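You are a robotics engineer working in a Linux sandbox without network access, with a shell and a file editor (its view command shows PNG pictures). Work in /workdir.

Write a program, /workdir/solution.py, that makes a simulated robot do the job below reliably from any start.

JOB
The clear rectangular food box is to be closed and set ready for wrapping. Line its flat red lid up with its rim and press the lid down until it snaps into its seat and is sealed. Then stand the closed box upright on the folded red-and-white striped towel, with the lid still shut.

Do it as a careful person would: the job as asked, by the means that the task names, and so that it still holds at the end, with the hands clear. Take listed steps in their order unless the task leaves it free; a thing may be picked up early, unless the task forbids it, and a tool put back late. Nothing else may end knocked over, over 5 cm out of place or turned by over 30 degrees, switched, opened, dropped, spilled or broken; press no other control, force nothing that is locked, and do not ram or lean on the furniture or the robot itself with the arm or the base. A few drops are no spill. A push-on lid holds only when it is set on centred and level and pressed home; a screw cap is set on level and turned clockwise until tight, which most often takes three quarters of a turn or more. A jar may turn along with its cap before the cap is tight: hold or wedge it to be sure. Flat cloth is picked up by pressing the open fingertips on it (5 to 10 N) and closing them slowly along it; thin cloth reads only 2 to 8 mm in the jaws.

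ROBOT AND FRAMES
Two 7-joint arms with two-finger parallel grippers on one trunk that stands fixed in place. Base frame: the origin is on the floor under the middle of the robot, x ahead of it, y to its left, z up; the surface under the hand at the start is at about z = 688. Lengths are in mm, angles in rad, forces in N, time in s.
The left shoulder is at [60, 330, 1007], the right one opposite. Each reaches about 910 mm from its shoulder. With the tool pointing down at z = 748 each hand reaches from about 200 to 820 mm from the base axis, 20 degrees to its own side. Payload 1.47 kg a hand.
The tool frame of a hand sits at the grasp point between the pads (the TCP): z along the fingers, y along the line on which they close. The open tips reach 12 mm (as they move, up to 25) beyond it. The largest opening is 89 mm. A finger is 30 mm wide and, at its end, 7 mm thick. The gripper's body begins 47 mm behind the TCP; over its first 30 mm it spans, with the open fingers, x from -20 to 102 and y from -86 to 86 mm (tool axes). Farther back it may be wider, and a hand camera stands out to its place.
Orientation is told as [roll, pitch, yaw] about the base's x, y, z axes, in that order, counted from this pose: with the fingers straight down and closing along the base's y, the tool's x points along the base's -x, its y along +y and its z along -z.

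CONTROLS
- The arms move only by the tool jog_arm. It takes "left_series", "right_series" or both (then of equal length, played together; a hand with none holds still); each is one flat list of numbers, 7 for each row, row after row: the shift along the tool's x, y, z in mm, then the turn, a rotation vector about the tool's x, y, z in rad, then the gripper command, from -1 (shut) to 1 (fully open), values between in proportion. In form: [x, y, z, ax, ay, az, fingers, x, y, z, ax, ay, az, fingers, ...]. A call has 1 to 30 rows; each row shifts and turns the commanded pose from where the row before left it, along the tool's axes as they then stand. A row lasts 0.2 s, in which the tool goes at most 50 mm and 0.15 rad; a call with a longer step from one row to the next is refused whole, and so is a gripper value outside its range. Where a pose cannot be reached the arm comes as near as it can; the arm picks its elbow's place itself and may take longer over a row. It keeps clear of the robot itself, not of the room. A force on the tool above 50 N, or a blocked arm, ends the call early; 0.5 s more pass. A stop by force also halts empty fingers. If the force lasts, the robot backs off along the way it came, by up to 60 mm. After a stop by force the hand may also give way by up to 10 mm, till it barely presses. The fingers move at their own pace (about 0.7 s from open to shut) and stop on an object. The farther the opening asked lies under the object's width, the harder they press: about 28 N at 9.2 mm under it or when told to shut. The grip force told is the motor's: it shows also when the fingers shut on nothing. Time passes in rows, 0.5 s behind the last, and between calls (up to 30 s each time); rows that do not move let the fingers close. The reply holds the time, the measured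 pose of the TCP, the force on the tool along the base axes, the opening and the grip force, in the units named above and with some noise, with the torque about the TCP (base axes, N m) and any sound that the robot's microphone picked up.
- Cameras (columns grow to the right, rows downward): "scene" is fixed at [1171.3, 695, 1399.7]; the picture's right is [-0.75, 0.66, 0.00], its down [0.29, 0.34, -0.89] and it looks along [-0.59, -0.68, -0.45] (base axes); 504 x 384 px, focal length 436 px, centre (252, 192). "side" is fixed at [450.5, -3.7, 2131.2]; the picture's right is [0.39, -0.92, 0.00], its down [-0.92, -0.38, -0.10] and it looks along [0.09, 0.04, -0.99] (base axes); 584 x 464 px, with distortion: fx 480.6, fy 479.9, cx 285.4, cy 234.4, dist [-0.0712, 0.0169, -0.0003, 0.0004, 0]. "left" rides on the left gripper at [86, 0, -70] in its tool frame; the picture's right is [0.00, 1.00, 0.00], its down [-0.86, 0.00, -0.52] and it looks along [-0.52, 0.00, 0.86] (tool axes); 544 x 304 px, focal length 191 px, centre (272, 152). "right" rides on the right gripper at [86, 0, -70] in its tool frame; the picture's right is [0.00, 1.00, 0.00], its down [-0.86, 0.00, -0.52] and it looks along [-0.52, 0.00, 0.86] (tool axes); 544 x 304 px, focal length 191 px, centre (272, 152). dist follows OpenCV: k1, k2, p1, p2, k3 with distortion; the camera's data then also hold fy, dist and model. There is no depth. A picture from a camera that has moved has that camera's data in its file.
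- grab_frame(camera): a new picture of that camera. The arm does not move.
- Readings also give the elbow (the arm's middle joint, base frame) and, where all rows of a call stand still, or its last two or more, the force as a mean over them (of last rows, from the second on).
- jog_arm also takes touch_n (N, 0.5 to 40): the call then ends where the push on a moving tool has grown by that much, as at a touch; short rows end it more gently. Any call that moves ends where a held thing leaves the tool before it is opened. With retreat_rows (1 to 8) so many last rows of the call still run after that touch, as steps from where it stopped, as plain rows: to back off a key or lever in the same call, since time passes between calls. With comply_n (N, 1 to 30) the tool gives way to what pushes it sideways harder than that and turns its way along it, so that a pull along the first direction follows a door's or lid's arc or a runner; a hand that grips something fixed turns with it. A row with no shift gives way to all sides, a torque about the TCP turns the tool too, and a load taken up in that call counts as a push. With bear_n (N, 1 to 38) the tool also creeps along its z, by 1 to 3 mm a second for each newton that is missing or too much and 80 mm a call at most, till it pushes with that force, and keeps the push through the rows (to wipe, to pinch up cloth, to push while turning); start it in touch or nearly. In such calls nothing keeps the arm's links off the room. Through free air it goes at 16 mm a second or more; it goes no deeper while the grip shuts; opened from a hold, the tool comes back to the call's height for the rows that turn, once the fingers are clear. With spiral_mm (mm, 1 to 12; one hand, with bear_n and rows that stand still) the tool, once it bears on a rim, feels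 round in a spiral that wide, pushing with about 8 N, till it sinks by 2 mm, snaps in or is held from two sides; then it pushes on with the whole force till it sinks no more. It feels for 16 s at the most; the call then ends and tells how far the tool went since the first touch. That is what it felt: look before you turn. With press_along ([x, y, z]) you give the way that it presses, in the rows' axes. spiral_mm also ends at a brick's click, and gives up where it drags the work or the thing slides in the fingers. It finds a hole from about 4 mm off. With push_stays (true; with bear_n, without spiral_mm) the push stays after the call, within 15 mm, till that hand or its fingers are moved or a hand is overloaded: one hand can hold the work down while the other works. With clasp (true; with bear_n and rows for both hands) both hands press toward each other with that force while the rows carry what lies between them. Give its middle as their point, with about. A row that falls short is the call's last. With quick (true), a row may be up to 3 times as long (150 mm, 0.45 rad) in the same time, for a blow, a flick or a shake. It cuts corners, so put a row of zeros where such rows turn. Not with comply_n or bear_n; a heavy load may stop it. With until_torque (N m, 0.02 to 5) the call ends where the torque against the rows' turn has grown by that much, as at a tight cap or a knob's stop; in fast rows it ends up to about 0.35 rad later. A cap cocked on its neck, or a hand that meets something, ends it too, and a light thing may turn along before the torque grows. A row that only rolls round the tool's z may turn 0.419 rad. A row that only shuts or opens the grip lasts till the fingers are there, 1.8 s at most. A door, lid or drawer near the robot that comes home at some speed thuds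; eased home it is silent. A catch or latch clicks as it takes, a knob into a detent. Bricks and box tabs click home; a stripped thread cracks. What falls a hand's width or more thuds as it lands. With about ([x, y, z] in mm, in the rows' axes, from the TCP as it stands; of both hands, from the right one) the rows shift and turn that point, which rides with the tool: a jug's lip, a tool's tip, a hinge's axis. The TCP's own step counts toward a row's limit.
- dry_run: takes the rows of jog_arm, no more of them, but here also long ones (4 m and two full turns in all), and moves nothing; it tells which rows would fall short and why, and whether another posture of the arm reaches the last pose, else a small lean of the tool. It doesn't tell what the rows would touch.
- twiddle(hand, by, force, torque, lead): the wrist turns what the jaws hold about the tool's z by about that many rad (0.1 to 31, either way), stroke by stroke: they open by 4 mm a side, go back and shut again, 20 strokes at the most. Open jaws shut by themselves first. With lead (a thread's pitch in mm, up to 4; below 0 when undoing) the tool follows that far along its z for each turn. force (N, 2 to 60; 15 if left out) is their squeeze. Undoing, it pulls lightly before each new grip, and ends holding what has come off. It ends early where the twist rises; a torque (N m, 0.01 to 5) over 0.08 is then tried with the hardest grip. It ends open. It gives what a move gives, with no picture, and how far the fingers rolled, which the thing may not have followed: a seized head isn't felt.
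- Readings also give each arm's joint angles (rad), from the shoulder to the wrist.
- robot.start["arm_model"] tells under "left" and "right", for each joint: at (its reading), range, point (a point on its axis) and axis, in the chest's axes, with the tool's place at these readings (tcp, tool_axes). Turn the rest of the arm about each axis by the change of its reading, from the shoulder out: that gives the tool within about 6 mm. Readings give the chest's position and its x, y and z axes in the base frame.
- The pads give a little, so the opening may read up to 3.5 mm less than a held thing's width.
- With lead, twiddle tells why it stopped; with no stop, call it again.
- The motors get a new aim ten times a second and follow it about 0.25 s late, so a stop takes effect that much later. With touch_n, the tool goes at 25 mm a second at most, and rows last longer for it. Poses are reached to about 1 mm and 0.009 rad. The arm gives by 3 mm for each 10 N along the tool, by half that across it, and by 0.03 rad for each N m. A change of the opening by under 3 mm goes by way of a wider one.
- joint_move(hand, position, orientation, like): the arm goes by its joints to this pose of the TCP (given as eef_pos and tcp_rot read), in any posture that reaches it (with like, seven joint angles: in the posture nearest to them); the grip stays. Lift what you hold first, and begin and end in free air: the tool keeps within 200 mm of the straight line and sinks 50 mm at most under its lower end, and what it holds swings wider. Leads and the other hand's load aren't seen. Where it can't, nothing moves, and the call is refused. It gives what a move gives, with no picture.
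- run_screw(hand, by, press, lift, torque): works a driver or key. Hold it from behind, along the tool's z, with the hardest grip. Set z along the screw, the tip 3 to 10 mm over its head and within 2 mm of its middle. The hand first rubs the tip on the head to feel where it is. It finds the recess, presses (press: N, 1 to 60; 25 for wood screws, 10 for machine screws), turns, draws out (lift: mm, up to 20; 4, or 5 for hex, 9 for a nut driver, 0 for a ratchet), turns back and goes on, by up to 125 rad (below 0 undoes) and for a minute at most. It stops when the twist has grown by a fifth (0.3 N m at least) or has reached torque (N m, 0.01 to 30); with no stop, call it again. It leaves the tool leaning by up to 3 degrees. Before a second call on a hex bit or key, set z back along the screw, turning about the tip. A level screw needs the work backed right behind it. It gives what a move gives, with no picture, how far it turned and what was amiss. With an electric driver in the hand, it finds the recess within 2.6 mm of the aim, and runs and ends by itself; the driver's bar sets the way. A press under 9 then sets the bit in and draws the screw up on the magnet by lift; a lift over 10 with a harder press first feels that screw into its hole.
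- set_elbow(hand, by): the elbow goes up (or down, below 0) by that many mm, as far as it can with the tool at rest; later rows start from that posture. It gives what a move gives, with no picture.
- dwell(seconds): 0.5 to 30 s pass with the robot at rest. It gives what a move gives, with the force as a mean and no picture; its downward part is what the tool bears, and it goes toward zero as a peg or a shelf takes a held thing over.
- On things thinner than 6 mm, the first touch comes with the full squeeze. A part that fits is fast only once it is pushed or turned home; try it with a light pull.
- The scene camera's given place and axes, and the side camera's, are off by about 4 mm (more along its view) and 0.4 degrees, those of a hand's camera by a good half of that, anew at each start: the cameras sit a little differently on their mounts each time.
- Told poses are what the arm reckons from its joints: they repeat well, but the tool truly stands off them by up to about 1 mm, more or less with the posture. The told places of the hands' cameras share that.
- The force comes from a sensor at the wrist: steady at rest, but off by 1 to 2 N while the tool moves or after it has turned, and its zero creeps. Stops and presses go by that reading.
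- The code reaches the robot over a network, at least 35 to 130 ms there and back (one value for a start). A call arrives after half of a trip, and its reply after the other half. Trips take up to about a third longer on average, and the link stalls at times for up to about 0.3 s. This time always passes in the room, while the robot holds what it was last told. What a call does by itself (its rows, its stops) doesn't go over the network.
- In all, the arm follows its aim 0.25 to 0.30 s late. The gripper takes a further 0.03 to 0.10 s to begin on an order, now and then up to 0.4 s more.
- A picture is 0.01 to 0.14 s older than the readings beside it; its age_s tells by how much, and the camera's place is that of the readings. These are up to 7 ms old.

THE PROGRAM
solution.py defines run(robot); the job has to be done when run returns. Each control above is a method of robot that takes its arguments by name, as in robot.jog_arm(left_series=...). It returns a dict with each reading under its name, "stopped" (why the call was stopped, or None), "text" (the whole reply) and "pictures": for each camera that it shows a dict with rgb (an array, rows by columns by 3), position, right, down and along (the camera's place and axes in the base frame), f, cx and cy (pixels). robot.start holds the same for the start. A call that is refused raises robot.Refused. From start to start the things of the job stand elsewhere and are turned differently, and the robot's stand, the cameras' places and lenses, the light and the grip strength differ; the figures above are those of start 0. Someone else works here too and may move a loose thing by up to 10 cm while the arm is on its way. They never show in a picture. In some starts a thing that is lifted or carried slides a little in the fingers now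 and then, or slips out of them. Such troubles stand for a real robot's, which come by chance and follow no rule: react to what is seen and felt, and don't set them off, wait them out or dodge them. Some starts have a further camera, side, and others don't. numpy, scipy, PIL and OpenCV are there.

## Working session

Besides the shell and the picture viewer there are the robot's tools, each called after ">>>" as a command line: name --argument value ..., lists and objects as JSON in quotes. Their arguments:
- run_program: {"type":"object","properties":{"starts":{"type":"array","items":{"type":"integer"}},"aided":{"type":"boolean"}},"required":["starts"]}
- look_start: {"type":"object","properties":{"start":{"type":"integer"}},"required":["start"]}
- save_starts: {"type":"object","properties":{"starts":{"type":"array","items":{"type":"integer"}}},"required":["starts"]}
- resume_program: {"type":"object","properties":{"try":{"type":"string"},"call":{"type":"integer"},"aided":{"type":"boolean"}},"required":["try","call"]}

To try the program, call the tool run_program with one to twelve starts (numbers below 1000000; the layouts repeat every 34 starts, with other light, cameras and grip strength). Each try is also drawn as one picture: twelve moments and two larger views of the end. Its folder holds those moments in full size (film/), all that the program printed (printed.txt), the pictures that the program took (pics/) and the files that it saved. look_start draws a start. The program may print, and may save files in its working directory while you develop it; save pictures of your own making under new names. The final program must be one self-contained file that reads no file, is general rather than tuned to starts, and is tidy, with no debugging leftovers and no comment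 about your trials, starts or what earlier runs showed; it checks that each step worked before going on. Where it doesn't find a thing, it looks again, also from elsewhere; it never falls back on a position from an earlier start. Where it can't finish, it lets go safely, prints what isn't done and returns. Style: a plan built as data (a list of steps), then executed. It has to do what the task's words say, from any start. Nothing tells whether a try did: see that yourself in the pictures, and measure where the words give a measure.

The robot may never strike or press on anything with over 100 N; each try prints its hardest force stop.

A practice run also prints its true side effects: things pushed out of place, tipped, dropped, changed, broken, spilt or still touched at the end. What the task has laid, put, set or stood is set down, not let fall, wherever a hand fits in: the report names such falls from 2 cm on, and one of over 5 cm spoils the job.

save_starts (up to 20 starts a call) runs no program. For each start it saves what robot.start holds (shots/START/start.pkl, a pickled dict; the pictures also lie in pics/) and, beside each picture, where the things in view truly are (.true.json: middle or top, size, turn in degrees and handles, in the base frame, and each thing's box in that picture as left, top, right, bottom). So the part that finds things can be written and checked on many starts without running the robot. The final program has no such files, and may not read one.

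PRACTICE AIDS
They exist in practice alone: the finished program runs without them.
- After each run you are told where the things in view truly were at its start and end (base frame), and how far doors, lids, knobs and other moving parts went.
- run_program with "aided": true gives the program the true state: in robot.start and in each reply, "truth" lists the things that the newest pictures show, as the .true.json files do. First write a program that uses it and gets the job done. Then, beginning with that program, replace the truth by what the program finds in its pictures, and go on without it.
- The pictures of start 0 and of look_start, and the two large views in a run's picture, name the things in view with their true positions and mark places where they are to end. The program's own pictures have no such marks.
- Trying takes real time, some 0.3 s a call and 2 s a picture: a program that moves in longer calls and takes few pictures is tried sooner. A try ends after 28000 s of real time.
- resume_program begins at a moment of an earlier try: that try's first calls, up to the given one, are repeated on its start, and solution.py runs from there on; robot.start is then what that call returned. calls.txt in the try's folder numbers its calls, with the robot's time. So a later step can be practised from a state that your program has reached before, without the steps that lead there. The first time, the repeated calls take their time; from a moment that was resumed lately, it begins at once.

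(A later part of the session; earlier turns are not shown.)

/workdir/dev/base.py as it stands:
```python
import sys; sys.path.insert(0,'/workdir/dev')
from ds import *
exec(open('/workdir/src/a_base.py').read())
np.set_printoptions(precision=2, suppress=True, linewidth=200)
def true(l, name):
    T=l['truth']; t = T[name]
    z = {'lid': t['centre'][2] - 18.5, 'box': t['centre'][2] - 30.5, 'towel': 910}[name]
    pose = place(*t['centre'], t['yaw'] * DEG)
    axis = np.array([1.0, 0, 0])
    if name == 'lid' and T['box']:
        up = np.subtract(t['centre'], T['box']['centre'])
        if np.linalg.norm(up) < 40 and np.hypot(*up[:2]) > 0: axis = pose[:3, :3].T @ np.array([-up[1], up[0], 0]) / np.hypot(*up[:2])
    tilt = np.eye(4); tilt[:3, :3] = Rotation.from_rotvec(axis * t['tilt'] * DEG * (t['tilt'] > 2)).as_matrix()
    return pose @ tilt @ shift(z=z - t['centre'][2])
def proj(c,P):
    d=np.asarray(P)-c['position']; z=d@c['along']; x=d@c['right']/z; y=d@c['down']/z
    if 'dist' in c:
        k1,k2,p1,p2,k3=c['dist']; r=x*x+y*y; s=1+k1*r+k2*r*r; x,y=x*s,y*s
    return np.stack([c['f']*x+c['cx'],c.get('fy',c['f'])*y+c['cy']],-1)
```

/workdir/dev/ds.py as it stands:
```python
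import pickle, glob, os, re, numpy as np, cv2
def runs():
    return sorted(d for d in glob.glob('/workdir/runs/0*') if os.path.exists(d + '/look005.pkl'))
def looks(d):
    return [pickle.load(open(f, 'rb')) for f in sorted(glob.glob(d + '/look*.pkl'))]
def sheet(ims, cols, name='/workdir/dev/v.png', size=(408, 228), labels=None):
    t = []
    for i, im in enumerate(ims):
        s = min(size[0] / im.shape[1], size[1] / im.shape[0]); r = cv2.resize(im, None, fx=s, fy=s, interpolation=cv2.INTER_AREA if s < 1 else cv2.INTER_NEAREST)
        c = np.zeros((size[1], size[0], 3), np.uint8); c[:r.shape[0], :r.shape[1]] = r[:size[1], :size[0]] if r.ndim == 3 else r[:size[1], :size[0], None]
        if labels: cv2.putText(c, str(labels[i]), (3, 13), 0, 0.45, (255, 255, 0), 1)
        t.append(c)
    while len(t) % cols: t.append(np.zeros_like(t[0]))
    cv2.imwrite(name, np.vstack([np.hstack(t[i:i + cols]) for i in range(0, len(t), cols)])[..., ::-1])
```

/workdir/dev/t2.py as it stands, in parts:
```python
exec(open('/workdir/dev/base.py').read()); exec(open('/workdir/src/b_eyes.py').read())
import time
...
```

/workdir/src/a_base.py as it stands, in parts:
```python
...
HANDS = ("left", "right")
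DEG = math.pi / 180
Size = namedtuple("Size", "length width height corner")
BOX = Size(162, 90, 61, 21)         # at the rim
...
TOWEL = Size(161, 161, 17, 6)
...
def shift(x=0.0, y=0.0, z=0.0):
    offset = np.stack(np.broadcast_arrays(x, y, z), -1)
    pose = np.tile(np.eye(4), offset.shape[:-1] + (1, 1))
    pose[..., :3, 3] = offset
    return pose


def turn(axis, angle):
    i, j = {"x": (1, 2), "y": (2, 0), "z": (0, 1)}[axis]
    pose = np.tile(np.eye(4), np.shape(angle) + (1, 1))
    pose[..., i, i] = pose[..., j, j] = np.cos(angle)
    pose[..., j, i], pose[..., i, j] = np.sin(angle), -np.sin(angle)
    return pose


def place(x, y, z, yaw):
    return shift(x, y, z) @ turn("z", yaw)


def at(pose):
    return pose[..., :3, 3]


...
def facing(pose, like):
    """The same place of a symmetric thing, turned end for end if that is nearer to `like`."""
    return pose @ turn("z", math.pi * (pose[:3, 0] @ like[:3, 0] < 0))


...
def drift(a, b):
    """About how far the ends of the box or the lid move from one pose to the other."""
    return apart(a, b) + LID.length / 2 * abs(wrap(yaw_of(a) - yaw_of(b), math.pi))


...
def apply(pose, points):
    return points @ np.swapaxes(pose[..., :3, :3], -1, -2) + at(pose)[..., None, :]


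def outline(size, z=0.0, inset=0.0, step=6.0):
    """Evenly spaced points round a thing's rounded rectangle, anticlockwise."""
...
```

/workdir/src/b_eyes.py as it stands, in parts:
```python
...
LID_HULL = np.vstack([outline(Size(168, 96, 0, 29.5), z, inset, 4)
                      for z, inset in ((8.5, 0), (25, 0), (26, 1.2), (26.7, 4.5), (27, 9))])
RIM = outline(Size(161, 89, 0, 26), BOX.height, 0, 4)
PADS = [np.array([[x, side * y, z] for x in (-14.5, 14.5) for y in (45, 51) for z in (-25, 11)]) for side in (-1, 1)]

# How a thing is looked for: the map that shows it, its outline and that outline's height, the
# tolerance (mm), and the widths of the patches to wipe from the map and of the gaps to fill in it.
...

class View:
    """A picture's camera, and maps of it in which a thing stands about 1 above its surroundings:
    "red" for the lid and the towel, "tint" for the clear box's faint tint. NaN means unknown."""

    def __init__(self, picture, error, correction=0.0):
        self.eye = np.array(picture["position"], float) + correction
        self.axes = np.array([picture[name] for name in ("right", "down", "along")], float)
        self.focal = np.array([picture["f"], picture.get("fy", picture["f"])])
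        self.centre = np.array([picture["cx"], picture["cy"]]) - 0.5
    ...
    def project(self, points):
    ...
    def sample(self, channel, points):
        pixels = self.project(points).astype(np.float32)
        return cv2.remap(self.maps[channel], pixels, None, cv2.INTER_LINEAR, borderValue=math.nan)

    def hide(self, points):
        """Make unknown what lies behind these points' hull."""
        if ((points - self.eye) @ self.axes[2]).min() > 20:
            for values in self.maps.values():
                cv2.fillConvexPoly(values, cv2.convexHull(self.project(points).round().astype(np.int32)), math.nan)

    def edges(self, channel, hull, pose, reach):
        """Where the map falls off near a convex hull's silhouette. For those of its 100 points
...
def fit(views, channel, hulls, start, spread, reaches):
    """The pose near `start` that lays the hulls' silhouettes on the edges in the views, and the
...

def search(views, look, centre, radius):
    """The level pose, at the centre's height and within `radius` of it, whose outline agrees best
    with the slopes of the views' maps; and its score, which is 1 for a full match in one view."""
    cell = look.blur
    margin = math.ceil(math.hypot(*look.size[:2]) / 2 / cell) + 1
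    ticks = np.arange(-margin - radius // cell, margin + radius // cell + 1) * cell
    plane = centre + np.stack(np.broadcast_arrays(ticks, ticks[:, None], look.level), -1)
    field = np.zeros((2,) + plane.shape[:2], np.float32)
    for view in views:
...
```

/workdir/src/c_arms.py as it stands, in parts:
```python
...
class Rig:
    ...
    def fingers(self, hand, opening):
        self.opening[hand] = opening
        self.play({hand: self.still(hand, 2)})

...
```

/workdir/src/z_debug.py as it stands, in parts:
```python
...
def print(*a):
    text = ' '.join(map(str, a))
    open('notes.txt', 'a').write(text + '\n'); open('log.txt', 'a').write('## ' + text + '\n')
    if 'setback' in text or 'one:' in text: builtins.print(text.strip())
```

View /workdir/dev/v.png

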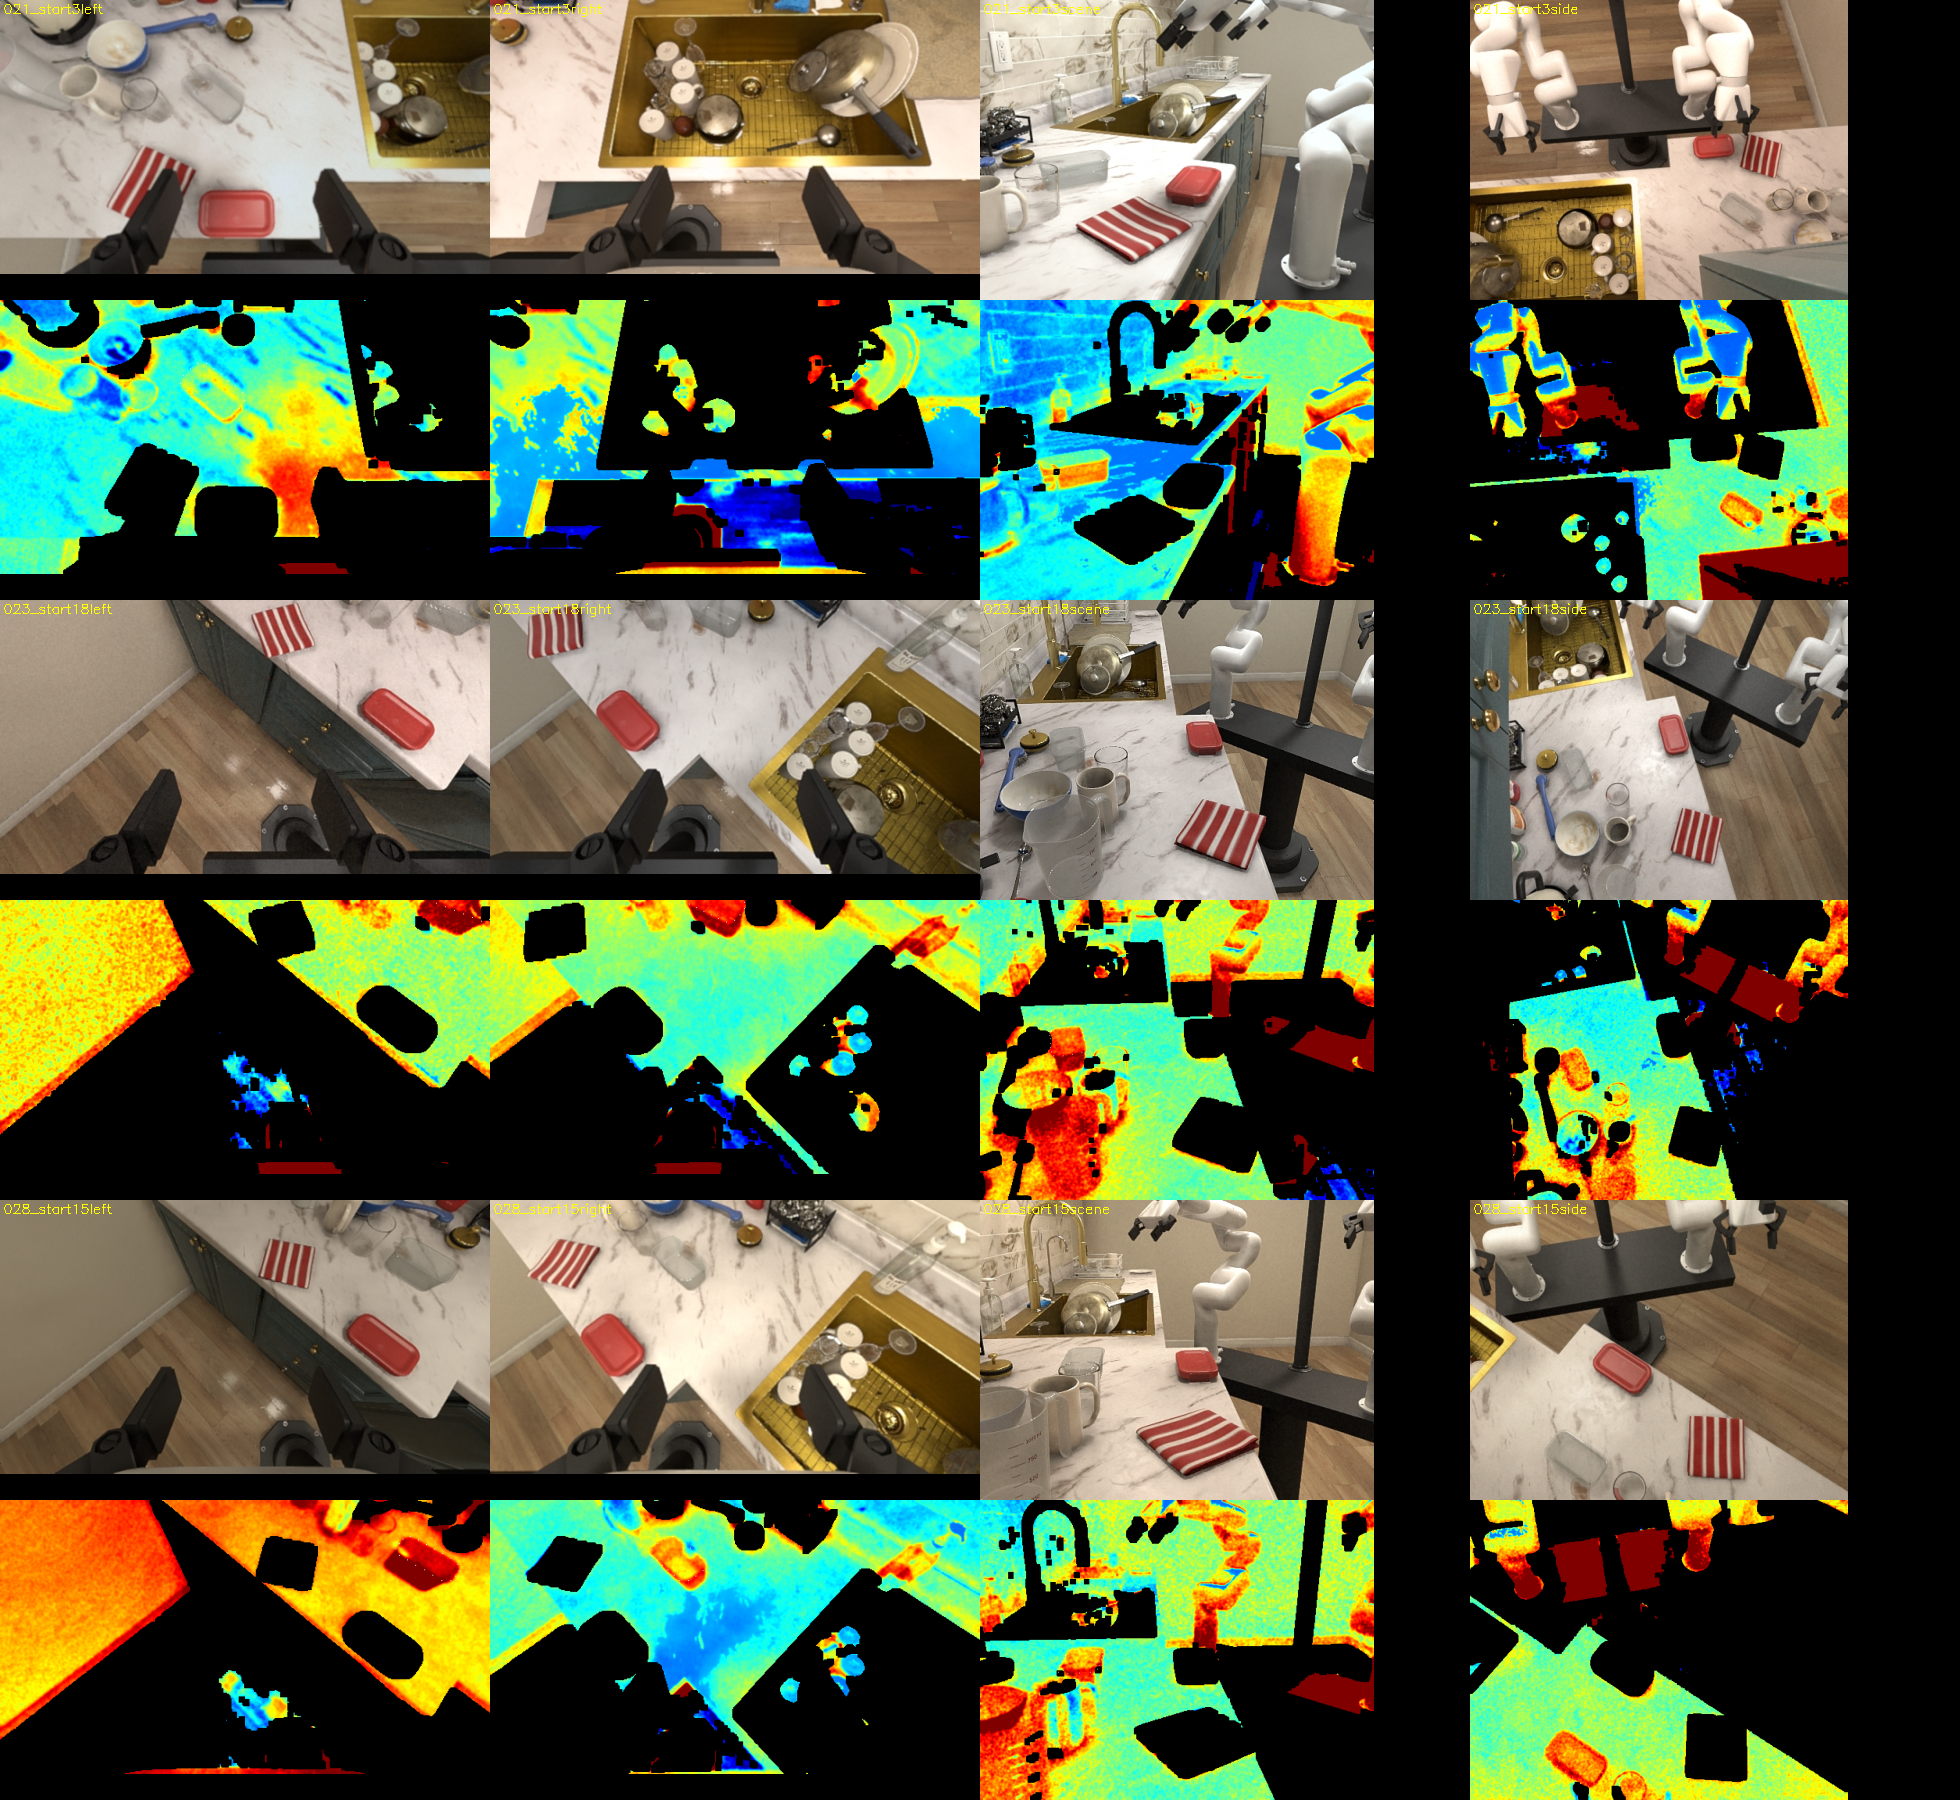

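```bash
cd /workdir && python - <<'E'
s=open('src/b_eyes.py').read()
old=s[s.index("# How a thing is looked for"):s.index("class View")]
new='''# How a thing is looked for: the map that shows it, its outline, the heights of its foot and its
# top, how far the foot is set in, the grain of the search, and the widths of the patches to wipe
# from the map and of the gaps to fill in it.
Look = namedtuple("Look", "channel size foot top taper cell wipe fill")
LOOKS = {"lid": Look("red", Size(169, 97, 0, 29), 8, 26, 0, 8, 40, 0),
         "box": Look("tint", Size(161, 89, 0, 26), 2, BOX.height, TAPER, 4, 0, 0),
         "towel": Look("red", TOWEL, 2, TOWEL.height - 2, 0, 8, 0, 24)}


'''
s=s.replace(old,new).replace("PADS =","TAPER = 12\nPADS =")
old=s[s.index("def search("):]
new='''def slopes(views, look, plane, near_side):
    """The sum of the views' slopes on a level plane, each of length 1 at the most. A thing's foot
    bounds it on a camera's near side and its top on the far side; only that side's slopes count."""
    total = np.zeros((2,) + plane.shape[:2], np.float32)
    for view in views:
        values = view.sample(look.channel, plane)
        known = np.float32(np.isfinite(values))
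        values = np.nan_to_num(values)
        for operation, width in ((cv2.MORPH_OPEN, look.wipe), (cv2.MORPH_CLOSE, look.fill)):
            values = cv2.morphologyEx(values, operation, np.ones((width // look.cell | 1,) * 2))
        values, weight = (cv2.GaussianBlur(part, (0, 0), 1) for part in (values * known, known))
        slope = np.array(np.gradient(values / weight.clip(0.01))[::-1])
        steepness = np.hypot(*slope)
        x, y, z = np.moveaxis(plane - view.eye, -1, 0)
        near = slope[0] * x + slope[1] * y > -z * steepness * look.taper / (look.top - look.foot)
        total += slope / np.maximum(SAT, steepness) * ((near == near_side) & (weight > 0.8))
    return total
SAT = 0.15


def search(views, look, centre, radius):
    """The level pose, at the centre's height and within `radius` of it, whose silhouettes agree best
    with the slopes in the views; and its score, which is 1 for a full match in one view."""
    margin = math.ceil(math.hypot(*look.size[:2]) / 2 / look.cell) + 1
    ticks = np.arange(-margin - radius // look.cell, margin + radius // look.cell + 1) * look.cell
    yaws = np.linspace(0, math.pi, 180 // look.cell, endpoint=False)
    scores = np.zeros((len(yaws),) + (len(ticks) - 2 * margin,) * 2, np.float32)
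    for height, inset, near_side in ((look.foot, look.taper, True), (look.top, 0, False)):
        field = slopes(views, look, centre + np.stack(np.broadcast_arrays(ticks, ticks[:, None], height), -1), near_side)
        for score, ring in zip(scores, apply(turn("z", yaws), outline(look.size, 0, inset, 2))):
            run_x, run_y, _ = (np.roll(ring, -1, 0) - np.roll(ring, 1, 0)).T
            x, y, _ = (ring / look.cell + margin).round().astype(int).T
            for part, inward in zip(field, (-run_y, run_x)):
                kernel = np.zeros((2 * margin + 1,) * 2, np.float32)
                np.add.at(kernel, (y, x), inward / np.hypot(run_x, run_y).sum())
                score += cv2.matchTemplate(part, kernel, cv2.TM_CCORR)
    yaw, y, x = np.unravel_index(scores.argmax(), scores.shape)
    return place(*centre + [ticks[x + margin], ticks[y + margin], 0], yaws[yaw]), scores.max()
'''
s=s.replace(old,new)
open('src/b_eyes.py','w').write(s)
E
cat > dev/t4.py <<'E'
exec(open('/workdir/dev/base.py').read()); exec(open('/workdir/src/b_eyes.py').read())
import time
D=[]
for d in runs()[2:]:
    l=pickle.load(open(d+'/look001.pkl','rb')); D.append((os.path.basename(d),l))
def ev(look,show=False):
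    out=[]
    for n,l in D:
        V=[View(p,2) for c,p in l['pics'].items() if c!='side']; T=true(l,'box'); c=np.array([600,0,912.])
        b,s=search(V,look,at(T)+[1,1,2],20)
        for v in V: v.hide(np.vstack([apply(T,RIM),apply(T,RIM*[1,1,0])]))
        b2,s2=search(V,look,c,600); out.append((s,s2,drift(b,T)))
        if show: print(n,np.round(out[-1],2),at(b2))
    o=np.array(out); return 'mean %.2f next %.2f minratio %s err %.1f'%(o[:,0].mean(),o[:,1].mean(),np.sort(o[:,0]/o[:,1])[:4],o[:,2].mean())
L=LOOKS['box']
print(ev(L,True))
for k in (dict(taper=8),dict(taper=16),dict(cell=5),dict(cell=6)): print(k,ev(L._replace(**k)),flush=True)
for SAT in (0.1,0.22,0.3): print(SAT,ev(L),flush=True)
E
python dev/t4.py
```

```text
022_start3 [ 1.12  0.92 12.07] [952. 244. 912.]
023_start0 [2.47 0.85 6.13] [ 892. -352.  912.]
023_start18 [1.18 0.73 3.16] [ 916. -572.  912.]
023_start3 [1.11 0.98 8.55] [ 292. -232.  912.]
024_start1 [ 2.06  0.76 18.39] [928.  20. 912.]
024_start10 [1.58 0.87 4.65] [436. 116. 912.]
024_start11 [1.93 0.82 8.69] [820. 320. 912.]
024_start12 [1.95 0.73 5.1 ] [ 184. -232.  912.]
024_start13 [1.6  0.86 9.1 ] [848. -64. 912.]
024_start2 [ 1.65  0.79 13.14] [ 880. -584.  912.]
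024_start4 [ 1.78  0.97 18.94] [940. 200. 912.]
024_start5 [1.76 0.81 8.07] [288. 208. 912.]
024_start6 [ 1.4   0.78 14.01] [ 308. -160.  912.]
024_start8 [ 1.87  0.76 11.52] [ 884. -408.  912.]
028_start11 [2.   0.84 8.69] [820. 320. 912.]
028_start13 [1.69 0.81 5.1 ] [ 948. -124.  912.]
028_start14 [ 2.29  0.86 11.66] [ 992. -108.  912.]
028_start15 [ 1.96  0.94 12.06] [972. -92. 912.]
028_start16 [ 1.6   0.96 13.57] [984. -88. 912.]
028_start17 [ 1.88  0.98 11.57] [1004. -108.  912.]
028_start19 [2.12 0.92 9.1 ] [1024.  -52.  912.]
028_start7 [ 1.46  0.91 16.51] [ 992. -104.  912.]
028_start9 [ 1.47  0.93 10.54] [968. -84. 912.]
mean 1.74 next 0.86 minratio [1.13 1.22 1.58 1.6 ] err 10.4
{'taper': 8} mean 1.78 next 0.86 minratio [1.03 1.1  1.53 1.62] err 9.7
{'taper': 16} mean 1.70 next 0.86 minratio [1.2  1.29 1.43 1.44] err 12.3
{'cell': 5} mean 1.81 next 0.92 minratio [1.09 1.23 1.58 1.6 ] err 11.1
{'cell': 6} mean 1.90 next 0.97 minratio [1.25 1.32 1.53 1.54] err 13.1
0.1 mean 1.72 next 0.97 minratio [1.15 1.2  1.34 1.44] err 11.5
0.22 mean 1.73 next 0.75 minratio [1.08 1.3  1.68 1.77] err 8.8
0.3 mean 1.64 next 0.66 minratio [0.97 1.16 1.7  1.84] err 7.6
```

```bash
cd /workdir && sed -i 's/^SAT = 0.15//; s/np.maximum(SAT, steepness)/np.maximum(0.2, steepness)/' src/b_eyes.py && cat > dev/t5.py <<'E'
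exec(open('/workdir/dev/base.py').read()); exec(open('/workdir/src/b_eyes.py').read())
def pads(x=14.5,y0=45,y1=51,z=11,z0=-25,yb=53):
    return [np.array([[sx*x, side*y, zz] for sx in (-1,1) for y,zz in ((y0,z),(y1,z),(y0,z0),(yb,z0))]) for side in (-1,1)]
def calib(pics,tool,P):
    v=View(pics[-1],0.01); v.maps['dark']=np.max([p['rgb'].mean(2) for p in pics],0).astype(np.float32)/-50
    pose,q=fit([v],'dark',P,tool,[3,3,3,1e-4,1e-4,1e-4],(8,4,2))
    return tool[:3,:3].T@(at(tool)-at(pose)),q[0]
R=runs(); D=[]
for d in R:
    L=looks(d); s=pickle.load(open('/workdir/shots/%s/start.pkl'%d.split('start')[1],'rb'))
    for h in HANDS:
        # offset of the camera from the lid's true pose, in the tool frame
        E=[]
        for l in L:
            if l['what']=='lid' and l['holding'] is None and h in l['pics'] and l['truth']['lid']['tilt']<1:
                v=View(l['pics'][h],0.01); T=true(l,'lid')
                if np.linalg.norm(v.eye-at(T))>260: continue
                pose,q=fit([v],'red',[LID_HULL],T,[9,9,9,1e-4,1e-4,1e-4],(10,5,3))
                if q[0]>0.6: E.append(l['hands'][h][0][:3,:3].T@(at(T)-at(pose)))
        D.append((os.path.basename(d),h,[s['pictures'][h],L[0]['pics'][h]],L[0]['hands'][h][0],np.median(E,0),np.std(E,0)))
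pickle.dump(D,open('/workdir/dev/cal.pkl','wb'))
A=[]
for n,h,pics,tool,e,sd in D:
    c,q=calib(pics,tool,pads()); A.append(c-e); print(n,h,'lid',e,sd,'fingers',c,q,'diff',c-e)
print(np.mean(A,0),np.std(A,0),np.std([d[4] for d in D],0))
E
python dev/t5.py
```

```text
021_start3 left lid [-0.88  1.04  4.22] [0.4  1.06 0.72] fingers [-0.39 -2.07  1.4 ] 0.77 diff [ 0.49 -3.11 -2.82]
021_start3 right lid [-0.43 -4.23  1.08] [0.35 0.62 0.88] fingers [-2.01 -2.32  0.27] 0.775 diff [-1.59  1.9  -0.81]
022_start0 left lid [0.6  2.49 4.3 ] [0.9  1.13 0.9 ] fingers [0.67 0.17 2.43] 0.775 diff [ 0.07 -2.32 -1.87]
022_start0 right lid [-1.11 -0.98 -1.24] [0.41 0.78 1.05] fingers [-0.79 -1.14 -2.54] 0.795 diff [ 0.32 -0.15 -1.3 ]
022_start3 left lid [-0.58 -1.5   1.51] [0.48 0.91 1.13] fingers [-0.2  -2.14  1.07] 0.765 diff [ 0.38 -0.64 -0.44]
022_start3 right lid [-0.57 -3.52  1.1 ] [0.21 0.49 0.78] fingers [-1.97 -2.25  0.03] 0.825 diff [-1.4   1.27 -1.07]
023_start0 left lid [0.75 2.18 4.39] [0.89 1.07 0.81] fingers [0.67 0.17 2.43] 0.775 diff [-0.08 -2.01 -1.95]
023_start0 right lid [-1.28 -1.13 -1.41] [0.36 0.83 1.03] fingers [-0.79 -1.14 -2.54] 0.795 diff [ 0.49 -0.01 -1.13]
023_start18 left lid [-0.71 -1.24  2.73] [0.76 0.54 0.98] fingers [-0.19 -0.85  1.23] 0.79 diff [ 0.52  0.39 -1.5 ]
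023_start18 right lid [-0.03  1.11  1.97] [0.17 1.61 0.66] fingers [-0.22  2.28  0.05] 0.78 diff [-0.19  1.17 -1.92]
023_start3 left lid [-0.52 -1.54  3.06] [0.89 1.05 1.1 ] fingers [-0.39 -2.07  1.4 ] 0.77 diff [ 0.13 -0.53 -1.66]
023_start3 right lid [-0.65 -3.67  1.17] [0.33 0.29 0.87] fingers [-1.99 -2.3   0.24] 0.775 diff [-1.33  1.37 -0.93]
024_start1 left lid [0.08 0.97 1.78] [0.36 0.97 0.49] fingers [ 0.74 -0.14 -0.25] 0.785 diff [ 0.67 -1.11 -2.03]
024_start1 right lid [1.77 0.14 5.07] [0.27 1.2  0.94] fingers [2.43 0.84 3.48] 0.765 diff [ 0.66  0.7  -1.59]
024_start10 left lid [0.2  1.38 4.74] [0.91 0.79 1.24] fingers [1.12 0.49 1.85] 0.76 diff [ 0.92 -0.89 -2.89]
024_start10 right lid [-1.52 -1.3   3.05] [0.6  0.82 1.13] fingers [-1.54 -0.25  1.38] 0.75 diff [-0.02  1.06 -1.67]
024_start11 left lid [ 1.89  0.02 -0.2 ] [0.46 1.02 1.25] fingers [ 3.08 -0.75 -1.31] 0.795 diff [ 1.19 -0.77 -1.1 ]
024_start11 right lid [1.18 0.45 3.66] [0.26 0.71 0.8 ] fingers [0.73 2.13 1.62] 0.71 diff [-0.45  1.68 -2.04]
024_start12 left lid [ 2.26  1.42 -2.11] [0.31 0.66 0.96] fingers [ 2.45 -0.49 -2.02] 0.78 diff [ 0.18 -1.91  0.09]
024_start12 right lid [-0.17  2.89 -0.17] [0.31 1.1  1.11] fingers [0.51 2.52 0.14] 0.79 diff [ 0.68 -0.38  0.31]
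024_start13 left lid [-6.74  0.79  8.08] [0.2  0.63 0.46] fingers [-4.48 -0.8   4.34] 0.76 diff [ 2.25 -1.59 -3.74]
024_start13 right lid [-3.16 -2.47  5.  ] [0.29 0.24 0.5 ] fingers [-2.   -0.49  1.88] 0.79 diff [ 1.16  1.98 -3.12]
024_start2 left lid [0.2  1.75 1.46] [0.74 1.31 0.97] fingers [0.44 0.81 0.16] 0.79 diff [ 0.24 -0.94 -1.3 ]
024_start2 right lid [ 0.13 -1.72  0.82] [0.27 1.43 0.6 ] fingers [ 0.55 -0.55  0.1 ] 0.78 diff [ 0.41  1.17 -0.72]
024_start4 left lid [-0.21  0.89  2.13] [0.84 1.26 1.37] fingers [-0.26 -0.29 -0.22] 0.79 diff [-0.05 -1.19 -2.36]
024_start4 right lid [2.95 0.34 3.25] [0.47 0.78 0.91] fingers [2.41 2.35 1.44] 0.735 diff [-0.54  2.01 -1.81]
024_start5 left lid [-5.45  0.48  0.55] [0.92 0.68 2.11] fingers [-4.16 -0.33 -1.34] 0.785 diff [ 1.29 -0.8  -1.9 ]
024_start5 right lid [ 1.82 -0.85  0.83] [0.23 0.97 0.63] fingers [ 1.75  1.02 -0.14] 0.79 diff [-0.07  1.87 -0.97]
024_start6 left lid [ 2.57  2.27 -2.15] [0.66 0.8  0.9 ] fingers [ 1.23  0.77 -1.16] 0.665 diff [-1.34 -1.5   0.99]
024_start6 right lid [ 1.8   0.12 -0.19] [0.49 0.81 0.97] fingers [ 1.41  1.24 -0.5 ] 0.82 diff [-0.4   1.12 -0.31]
024_start8 left lid [ 3.12  1.39 -3.99] [0.59 0.78 0.89] fingers [ 3.36  0.81 -2.26] 0.75 diff [ 0.24 -0.58  1.73]
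024_start8 right lid [-1.38 -2.94  2.38] [0.44 1.21 1.08] fingers [-0.46 -2.92  0.72] 0.785 diff [ 0.92  0.02 -1.66]
028_start11 left lid [ 2.45 -0.81  0.43] [0.53 1.23 1.07] fingers [ 2.83 -0.73 -0.89] 0.79 diff [ 0.38  0.08 -1.32]
028_start11 right lid [1.28 0.06 3.64] [0.24 0.37 0.78] fingers [0.83 1.8  1.87] 0.745 diff [-0.45  1.74 -1.76]
028_start13 left lid [-6.    0.13  7.24] [0.56 0.81 0.84] fingers [-3.64 -0.16  4.72] 0.74 diff [ 2.37 -0.28 -2.52]
028_start13 right lid [-3.04 -1.7   3.72] [0.37 1.08 1.4 ] fingers [-1.98 -0.69  1.48] 0.795 diff [ 1.06  1.   -2.24]
028_start14 left lid [1.52 0.97 0.73] [0.74 1.49 1.74] fingers [1.33 0.4  0.16] 0.77 diff [-0.19 -0.57 -0.56]
028_start14 right lid [-0.5  -0.82  6.2 ] [0.77 0.79 0.94] fingers [ 0.83 -0.6   4.58] 0.8 diff [ 1.33  0.22 -1.62]
028_start15 left lid [-0.13  0.66 -0.01] [0.54 1.16 1.12] fingers [ 0.15 -0.26  1.18] 0.82 diff [ 0.27 -0.92  1.19]
028_start15 right lid [-3.79  0.09  2.86] [0.59 1.05 0.93] fingers [-3.28  0.56  1.94] 0.79 diff [ 0.51  0.48 -0.92]
028_start16 left lid [-1.08  1.99 -1.02] [0.84 1.19 1.  ] fingers [-1.36  0.68  0.47] 0.76 diff [-0.29 -1.31  1.49]
028_start16 right lid [-1.09 -0.81  6.22] [0.43 2.11 0.58] fingers [-2.17  0.02  5.09] 0.8 diff [-1.07  0.83 -1.14]
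028_start17 left lid [-2.14  1.18  0.29] [0.54 1.27 1.29] fingers [-2.09  0.75 -0.  ] 0.755 diff [ 0.05 -0.43 -0.29]
028_start17 right lid [-0.62 -0.17 -2.16] [0.22 0.79 0.99] fingers [-0.15  1.01 -0.98] 0.815 diff [0.47 1.18 1.18]
028_start19 left lid [0.62 2.48 1.54] [0.45 0.93 0.92] fingers [0.77 0.78 0.13] 0.765 diff [ 0.15 -1.7  -1.4 ]
028_start19 right lid [-2.04  0.43  2.3 ] [0.26 0.79 1.18] fingers [-1.22  0.76  0.64] 0.79 diff [ 0.83  0.33 -1.66]
028_start7 left lid [ 3.4   1.19 -1.39] [1.57 1.53 2.17] fingers [ 1.34  0.73 -0.55] 0.825 diff [-2.06 -0.45  0.84]
028_start7 right lid [-0.48 -0.77  3.82] [1.   1.39 0.99] fingers [-0.39 -0.13  2.84] 0.785 diff [ 0.09  0.64 -0.97]
028_start9 left lid [ 1.64  1.18 -0.98] [0.45 1.05 0.85] fingers [ 1.8   0.01 -0.48] 0.73 diff [ 0.16 -1.17  0.5 ]
028_start9 right lid [-2.54 -1.32  3.04] [0.65 0.31 1.39] fingers [-0.98 -0.62  0.85] 0.79 diff [ 1.56  0.69 -2.19]
[ 0.22 -0.05 -1.14] [0.88 1.24 1.2 ] [2.18 1.64 2.57]
```

```bash
cd /workdir && cat > dev/t6.py <<'E'
exec(open('/workdir/dev/base.py').read()); exec(open('/workdir/src/b_eyes.py').read())
D=pickle.load(open('/workdir/dev/cal.pkl','rb'))
seen=set(); D2=[]
for n,h,pics,tool,e,sd in D[::-1]:
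    k=(n.split('start')[1],h)
    if k in seen: continue
    seen.add(k); v=View(pics[-1],0.01); v.maps['dark']=np.max([p['rgb'].mean(2) for p in pics],0).astype(np.float32)/-50
    D2.append((v,tool,e))
def pads(xa,xb,y0,y1,z,yb,zb):
    return [np.array([[x, side*y, zz] for x in (xa,xb) for y,zz in ((y0,zb),(y1,z),(y0,-25),(yb,-25))]) for side in (-1,1)]
def ev(x):
    P=pads(*x); C=[];M=[]
    for v,tool,e in D2:
        pose,q=fit([v],'dark',P,tool,[8,8,8,1e-4,1e-4,1e-4],(8,4,2,2))
        m=np.vstack([v.edges('dark',p,pose,2) for p in P]); r=m[:,6]-(m[:,3:6]*apply(pose,m[:,:3])).sum(1)
        C.append(tool[:3,:3].T@(at(tool)-at(pose))); M.append(np.mean(np.minimum(r**2,1.5)))
    C=np.array(C); A=C-[d[2] for d in D2]
    return np.mean(M)+0.05*(A.mean(0)**2).sum()+0.05*(C.mean(0)**2).sum()+0.03*A.var(0).sum(),np.mean(M),C.mean(0),C.std(0),A.mean(0),A.std(0)
x=np.array([-14.5,14.5,45,51,11,53,11.]); c=ev(x); print(c)
for sc in (1,0.5,0.5,0.25):
    for j in range(len(x)):
        for sg in (1,-1):
            imp=False
            while True:
                y=x.copy(); y[j]+=sg*sc; c2=ev(y)
                if c2[0]<c[0]: x,c=y,c2; imp=True
                else: break
            if imp: break
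    print(x,c,flush=True)
E
python dev/t6.py
```

```text
(np.float64(0.6272259073036425), np.float64(0.45760946846406936), array([0.06, 0.16, 0.82]), array([1.81, 1.15, 2.  ]), array([ 0.23, -0.01, -0.83]), array([0.8 , 1.07, 1.21]))
[-16.5  14.5  45.   52.   10.   53.   12. ] (np.float64(0.4603998686304413), np.float64(0.2928903833722886), array([-0.19,  0.17,  1.38]), array([1.88, 1.16, 2.33]), array([-0.02, -0.  , -0.26]), array([0.74, 1.05, 0.72]))
[-16.   14.5  45.   52.   10.   53.5  11.5] (np.float64(0.43213448380268527), np.float64(0.28879187431635855), array([0.12, 0.17, 0.9 ]), array([1.85, 1.14, 2.25]), array([ 0.29, -0.  , -0.75]), array([0.74, 1.04, 0.81]))
[-16.   14.5  45.   51.5  11.   53.5  11.5] (np.float64(0.4223654866141091), np.float64(0.2789411051150511), array([-0.05,  0.17,  1.1 ]), array([1.83, 1.13, 2.31]), array([ 0.12, -0.01, -0.54]), array([0.75, 1.04, 0.74]))
[-16.   14.5  45.   51.5  11.   53.5  11.5] (np.float64(0.4223654866141091), np.float64(0.2789411051150511), array([-0.05,  0.17,  1.1 ]), array([1.83, 1.13, 2.31]), array([ 0.12, -0.01, -0.54]), array([0.75, 1.04, 0.74]))
```

```bash
cd /workdir && python - <<'E'
s=open('src/b_eyes.py').read()
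old=s[s.index("RIM = outline"):s.index("# How a thing is looked for")]
new='''TAPER = 12
RIM = outline(Size(161, 89, 0, 26), BOX.height, 0, 4)
BOX_HULL = np.vstack([RIM, outline(Size(161, 89, 0, 26), 2, TAPER, 4)])
OPEN_FINGERS = [np.array([[x, side * y, z] for x in (-16, 14.5) for y, z in ((45, 11), (51.5, 11), (53.5, -25), (45, -25))])
                for side in (-1, 1)]

'''
s=s.replace(old,new)
s+='''

def find_lid(views, centre, radius, heights, before=None):
    """The lid's pose, tilt included; None unless some view shows most of its outline."""
    matches = sorted((search(views, LOOKS["lid"], np.r_[centre, z], radius) for z in heights), key=lambda m: -m[1])
    starts = [pose for pose, _ in matches[:2]] + ([] if before is None else [before])
    pose, shares = max((fit(views, "red", [LID_HULL], start, (99, 99, 40, 0.1, 0.1, 1), (24, 12, 6, 3)) for start in starts),
                       key=lambda result: result[1].sum())
    find_lid.info = shares
    return pose if shares.max() > 0.55 else None


def find_box(views, before):
    """The open box's pose on the counter; None unless the first view shows enough of it."""
    starts = [before, search(views, LOOKS["box"], at(before), 150)[0]]
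    pose, shares = max((fit(views, "tint", [RIM, BOX_HULL], start, (99, 99, 1, 1e-3, 1e-3, 1), (14, 8, 4, 3)) for start in starts),
                       key=lambda result: result[1].sum())
    find_box.info = shares
    return pose if shares[0] > 0.3 else None


def find_towel(views, lid, centre, radius, before=None):
    """The towel's pose. While too much of it is hidden to tell otherwise, it is where it was."""
    for view in views:
        view.hide(apply(lid, LID_HULL * [1.12, 1.15, 1]))
    pose, score = search(views, LOOKS["towel"], centre, radius)
    find_towel.info = np.array([score, 0 if before is None else search(views, LOOKS["towel"], at(before), 0)[1]])
    if score > 0.7 and (before is None or score > 1.3 * search(views, LOOKS["towel"], at(before), 0)[1]):
        return pose
    return before


def camera_error(picture, backdrop, tool):
    """How far a hand's camera sits from its told place, in the tool's axes, going by where it shows
    the open fingers. `backdrop` is a grey picture in which they are dark on a light ground."""
    view = View(picture, 0.01)
    view.maps["dark"] = np.float32(backdrop) / -50
    seen, _ = fit([view], "dark", OPEN_FINGERS, tool, (6, 6, 6, 1e-4, 1e-4, 1e-4), (8, 4, 2, 2))
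    return (at(tool) - at(seen)) @ tool[:3, :3]
'''
open('src/b_eyes.py','w').write(s)
E
cat > dev/cache.py <<'E'
exec(open('/workdir/dev/base.py').read()); exec(open('/workdir/src/b_eyes.py').read())
def load(sel,dirs=None):
    for d in dirs or runs():
        L=looks(d); s=pickle.load(open('/workdir/shots/%s/start.pkl'%d.split('start')[1],'rb'))
        cor={h:camera_error(L[0]['pics'][h],np.maximum(L[0]['pics'][h]['rgb'].mean(2),s['pictures'][h]['rgb'].mean(2)),L[0]['hands'][h][0]) for h in HANDS}
        for i,l in enumerate(L):
            l['id']='%s/%d'%(os.path.basename(d),i+1); l['cor']=cor; l['i']=i+1; l['last']=len(L)-i
            if sel(l): yield l
def views(l,skip=()):
    return [View(p,1.2,l['hands'][c][0][:3,:3]@l['cor'][c]) if c in HANDS else View(p,4) for c,p in l['pics'].items() if c not in skip]
def err(pose,T,z):
    pose=facing(pose,T); e=np.linalg.inv(T@shift(z=z))@pose@shift(z=z)
    return np.r_[at(e),Rotation.from_matrix(e[:3,:3]).as_rotvec()/DEG]
E
cat > dev/t7.py <<'E'
exec(open('/workdir/dev/cache.py').read())
import time
rng=np.random.default_rng(1); G={}
t=time.time()
for l in load(lambda l:l['what']=='lid'):
    T=true(l,'lid'); V=views(l,sys.argv[1:]); b=l['before']
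    if l['holding'] is None: b=shift(*rng.uniform(-70,70,2),0)@b@turn('z',rng.uniform(-.5,.5))
    pose=find_lid(V,at(b)[:2],130,[b[2,3],910,958],b)
    dist=min(np.linalg.norm(v.eye-at(T)) for v in V)
    key=(l['holding'],sum(c in HANDS for c in l['pics']),'counter' if T[2,3]<920 else 'box' if T[2,3]<960 else 'up','far' if dist>300 else 'near')
    if pose is None: print(l['id'],key,'NONE',find_lid.info); continue
    e=err(pose,T,18.5); G.setdefault(key,[]).append(np.r_[e,find_lid.info.max()])
    if np.abs(e[:3]).max()>4 or np.abs(e[3:]).max()>2.5 or find_lid.info.max()<0.7: print(l['id'],key,e,find_lid.info,'tilt',l['truth']['lid']['tilt'])
for k,e in G.items(): print(k,len(e),'med',np.median(e,0),'sd',np.std(e,0))
print(time.time()-t)
E
python dev/t7.py side
```

```text
022_start0/28 (None, 2, 'up', 'far') NONE [0.16 0.47 0.13]
023_start0/30 (None, 1, 'up', 'near') [-7.07 -0.02 -0.72  0.33 -0.9   1.17] [0.84 0.98] tilt 0
023_start18/30 (None, 1, 'up', 'near') [-6.09 -1.08  1.    0.35 -1.02  0.46] [0.8  0.98] tilt 0
023_start3/27 (None, 1, 'up', 'near') [ 5.8  -0.61 -0.05 -0.39  0.23 -0.16] [0.75 0.72] tilt 0
023_start3/28 (None, 2, 'up', 'far') [ 1.28 -1.69  5.9   0.18 -2.8  -0.47] [0.65 0.   0.79] tilt 0
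024_start2/27 (None, 1, 'up', 'near') [-6.88  0.05 -0.2   0.54 -0.81 -0.16] [0.74 0.8 ] tilt 0
024_start4/40 (None, 1, 'up', 'near') [ 6.73 -0.05 -0.82  0.12  0.29  0.1 ] [0.74 0.83] tilt 0
024_start4/41 (None, 2, 'up', 'far') [ 4.18 -2.65  4.61  0.1   0.07  0.38] [0.7 0.  0.9] tilt 0
024_start6/27 (None, 1, 'up', 'near') [-6.18  0.77 -0.37  0.26 -0.45 -0.31] [0.75 0.96] tilt 0
024_start8/27 (None, 1, 'up', 'near') [-6.02  0.2   0.42  0.39 -0.74  0.1 ] [0.77 0.85] tilt 0
028_start11/27 (None, 1, 'up', 'near') [ 5.85  0.86 -0.58 -0.81  1.11 -0.49] [0.82 0.95] tilt 0
028_start11/28 (None, 2, 'up', 'far') [ 5.36 -0.89  1.5  -0.88  0.75 -0.11] [0.82 0.   0.95] tilt 0
028_start13/15 (None, 1, 'box', 'near') [-0.64 -0.77  4.16  0.59  0.25 -0.74] [0.83 0.92] tilt 0
028_start13/27 (None, 1, 'up', 'near') [-5.84  0.35  1.89  0.25 -0.93  0.91] [0.81 0.97] tilt 0
028_start14/27 (None, 1, 'up', 'near') [-4.66  0.09 -0.15 -0.13 -0.66  0.3 ] [0.81 1.  ] tilt 0
028_start15/27 (None, 1, 'up', 'near') [-5.7  -0.05  0.19  0.2  -0.73  0.74] [0.81 0.89] tilt 0
028_start16/6 (None, 2, 'counter', 'near') [-0.11 -0.56 -1.5  -2.53 -0.27  0.02] [0.97 0.91 0.85] tilt 0
028_start16/16 (None, 1, 'box', 'near') [-4.26 -0.39 -0.57  0.74 -0.59  0.03] [0.79 1.  ] tilt 0
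028_start16/27 (None, 1, 'up', 'near') [-6.8   1.08 -0.54 -1.65 -0.86 -0.04] [0.82 0.83] tilt 0
028_start17/27 (None, 1, 'up', 'near') [-5.9  -0.59 -0.3  -0.34 -0.87  0.66] [0.74 1.  ] tilt 0
028_start19/27 (None, 1, 'up', 'near') [-7.26  0.03  1.05  0.3  -0.73  0.98] [0.78 0.99] tilt 0
028_start7/30 (None, 1, 'up', 'near') [-4.3   0.26 -2.33 -0.07 -0.68  1.06] [0.85 0.92] tilt 0
028_start9/27 (None, 1, 'up', 'near') [-5.46 -0.25 -0.79  0.2  -0.97  0.53] [0.79 0.91] tilt 0
(None, 2, 'counter', 'near') 84 med [-0.01  0.24  0.64 -1.08 -0.17  0.01  0.93] sd [0.47 0.7  0.8  0.47 0.31 0.24 0.07]
('lid', 2, 'counter', 'near') 19 med [-0.06  0.37  0.14 -0.76 -0.05  0.03  0.84] sd [0.63 0.65 0.76 0.42 0.28 0.37 0.04]
(None, 2, 'box', 'near') 23 med [-0.22 -0.24 -0.31  0.16  0.04 -0.    0.98] sd [0.63 0.69 0.59 0.33 0.19 0.3  0.03]
(None, 1, 'box', 'near') 123 med [-0.53  0.01  0.52  0.28  0.03 -0.13  0.96] sd [1.07 0.64 1.   0.47 0.26 0.4  0.05]
('body', 1, 'box', 'near') 20 med [-0.34 -0.49  0.13  0.57  0.07 -0.26  1.  ] sd [0.96 0.64 0.87 0.42 0.19 0.3  0.02]
('body', 1, 'up', 'near') 80 med [-0.24 -0.22 -0.21  0.07  0.07 -0.04  1.  ] sd [1.02 0.66 0.91 0.66 0.35 0.35 0.02]
(None, 1, 'up', 'near') 20 med [-5.58  0.07 -0.17  0.22 -0.7   0.2   0.93] sd [4.37 0.53 0.95 0.62 0.59 0.49 0.07]
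(None, 2, 'up', 'far') 19 med [-0.41 -1.07  1.06  0.13 -0.08  0.08  1.  ] sd [2.23 1.05 2.3  0.41 0.75 0.43 0.06]
(None, 1, 'counter', 'near') 1 med [-0.11  1.54  0.3  -1.85  0.17  0.87  0.82] sd [0. 0. 0. 0. 0. 0. 0.]
('lid', 2, 'up', 'near') 9 med [-0.31 -0.17  0.18  0.05 -0.18  0.18  0.88] sd [0.7  0.66 0.74 0.6  0.4  0.46 0.05]
56.96289801597595
```

```bash
cd /workdir && cat > dev/s9.py <<'E'
exec(open('/workdir/dev/cache.py').read())
ims=[];lab=[]
for l in load(lambda l:l['id'] in sys.argv[1:],['/workdir/runs/'+a.split('/')[0] for a in sys.argv[1:]]):
    T=true(l,'lid'); V=views(l); b=l['before']
    pose=find_lid(V,at(b)[:2],130,[b[2,3],910,958],b); print(l['id'],at(b),at(T),at(pose),l['truth']['box'])
    for v,p in list(zip(V,l['pics'].values()))[:2]:
        S=3; im=cv2.resize(p['rgb'],None,fx=S,fy=S,interpolation=cv2.INTER_CUBIC)
        for P,col in ((T,(0,255,0)),(pose,(0,0,255))):
            u=v.project(apply(P,LID_HULL)); cv2.polylines(im,[cv2.convexHull(np.int32((u+.5)*S))],True,col,1)
        c=np.int32(u.mean(0)*S); im=im[max(0,c[1]-250):c[1]+250,max(0,c[0]-300):c[0]+300]
        ims.append(im); lab.append(l['id'])
sheet(ims,2,labels=lab,size=(600,500))
E
python dev/s9.py 028_start19/27 028_start14/27
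```

```text
028_start19/27 [733.21 145.4  969.19] [734.  141.  968.5] [730.96 147.54 969.93] {'name': 'food box', 'centre': [734.0, 141.0, 957.0], 'size': [162.0, 90.0, 61.0], 'yaw': 116.0, 'tilt': 0, 'foot_top_z': [927.0, 987.0]}
028_start14/27 [809.02 211.92 968.38] [809.  212.  968.5] [807.18 215.57 968.27] {'name': 'food box', 'centre': [810.0, 212.0, 957.0], 'size': [162.0, 90.0, 61.0], 'yaw': -64.0, 'tilt': 0, 'foot_top_z': [927.0, 987.0]}
```

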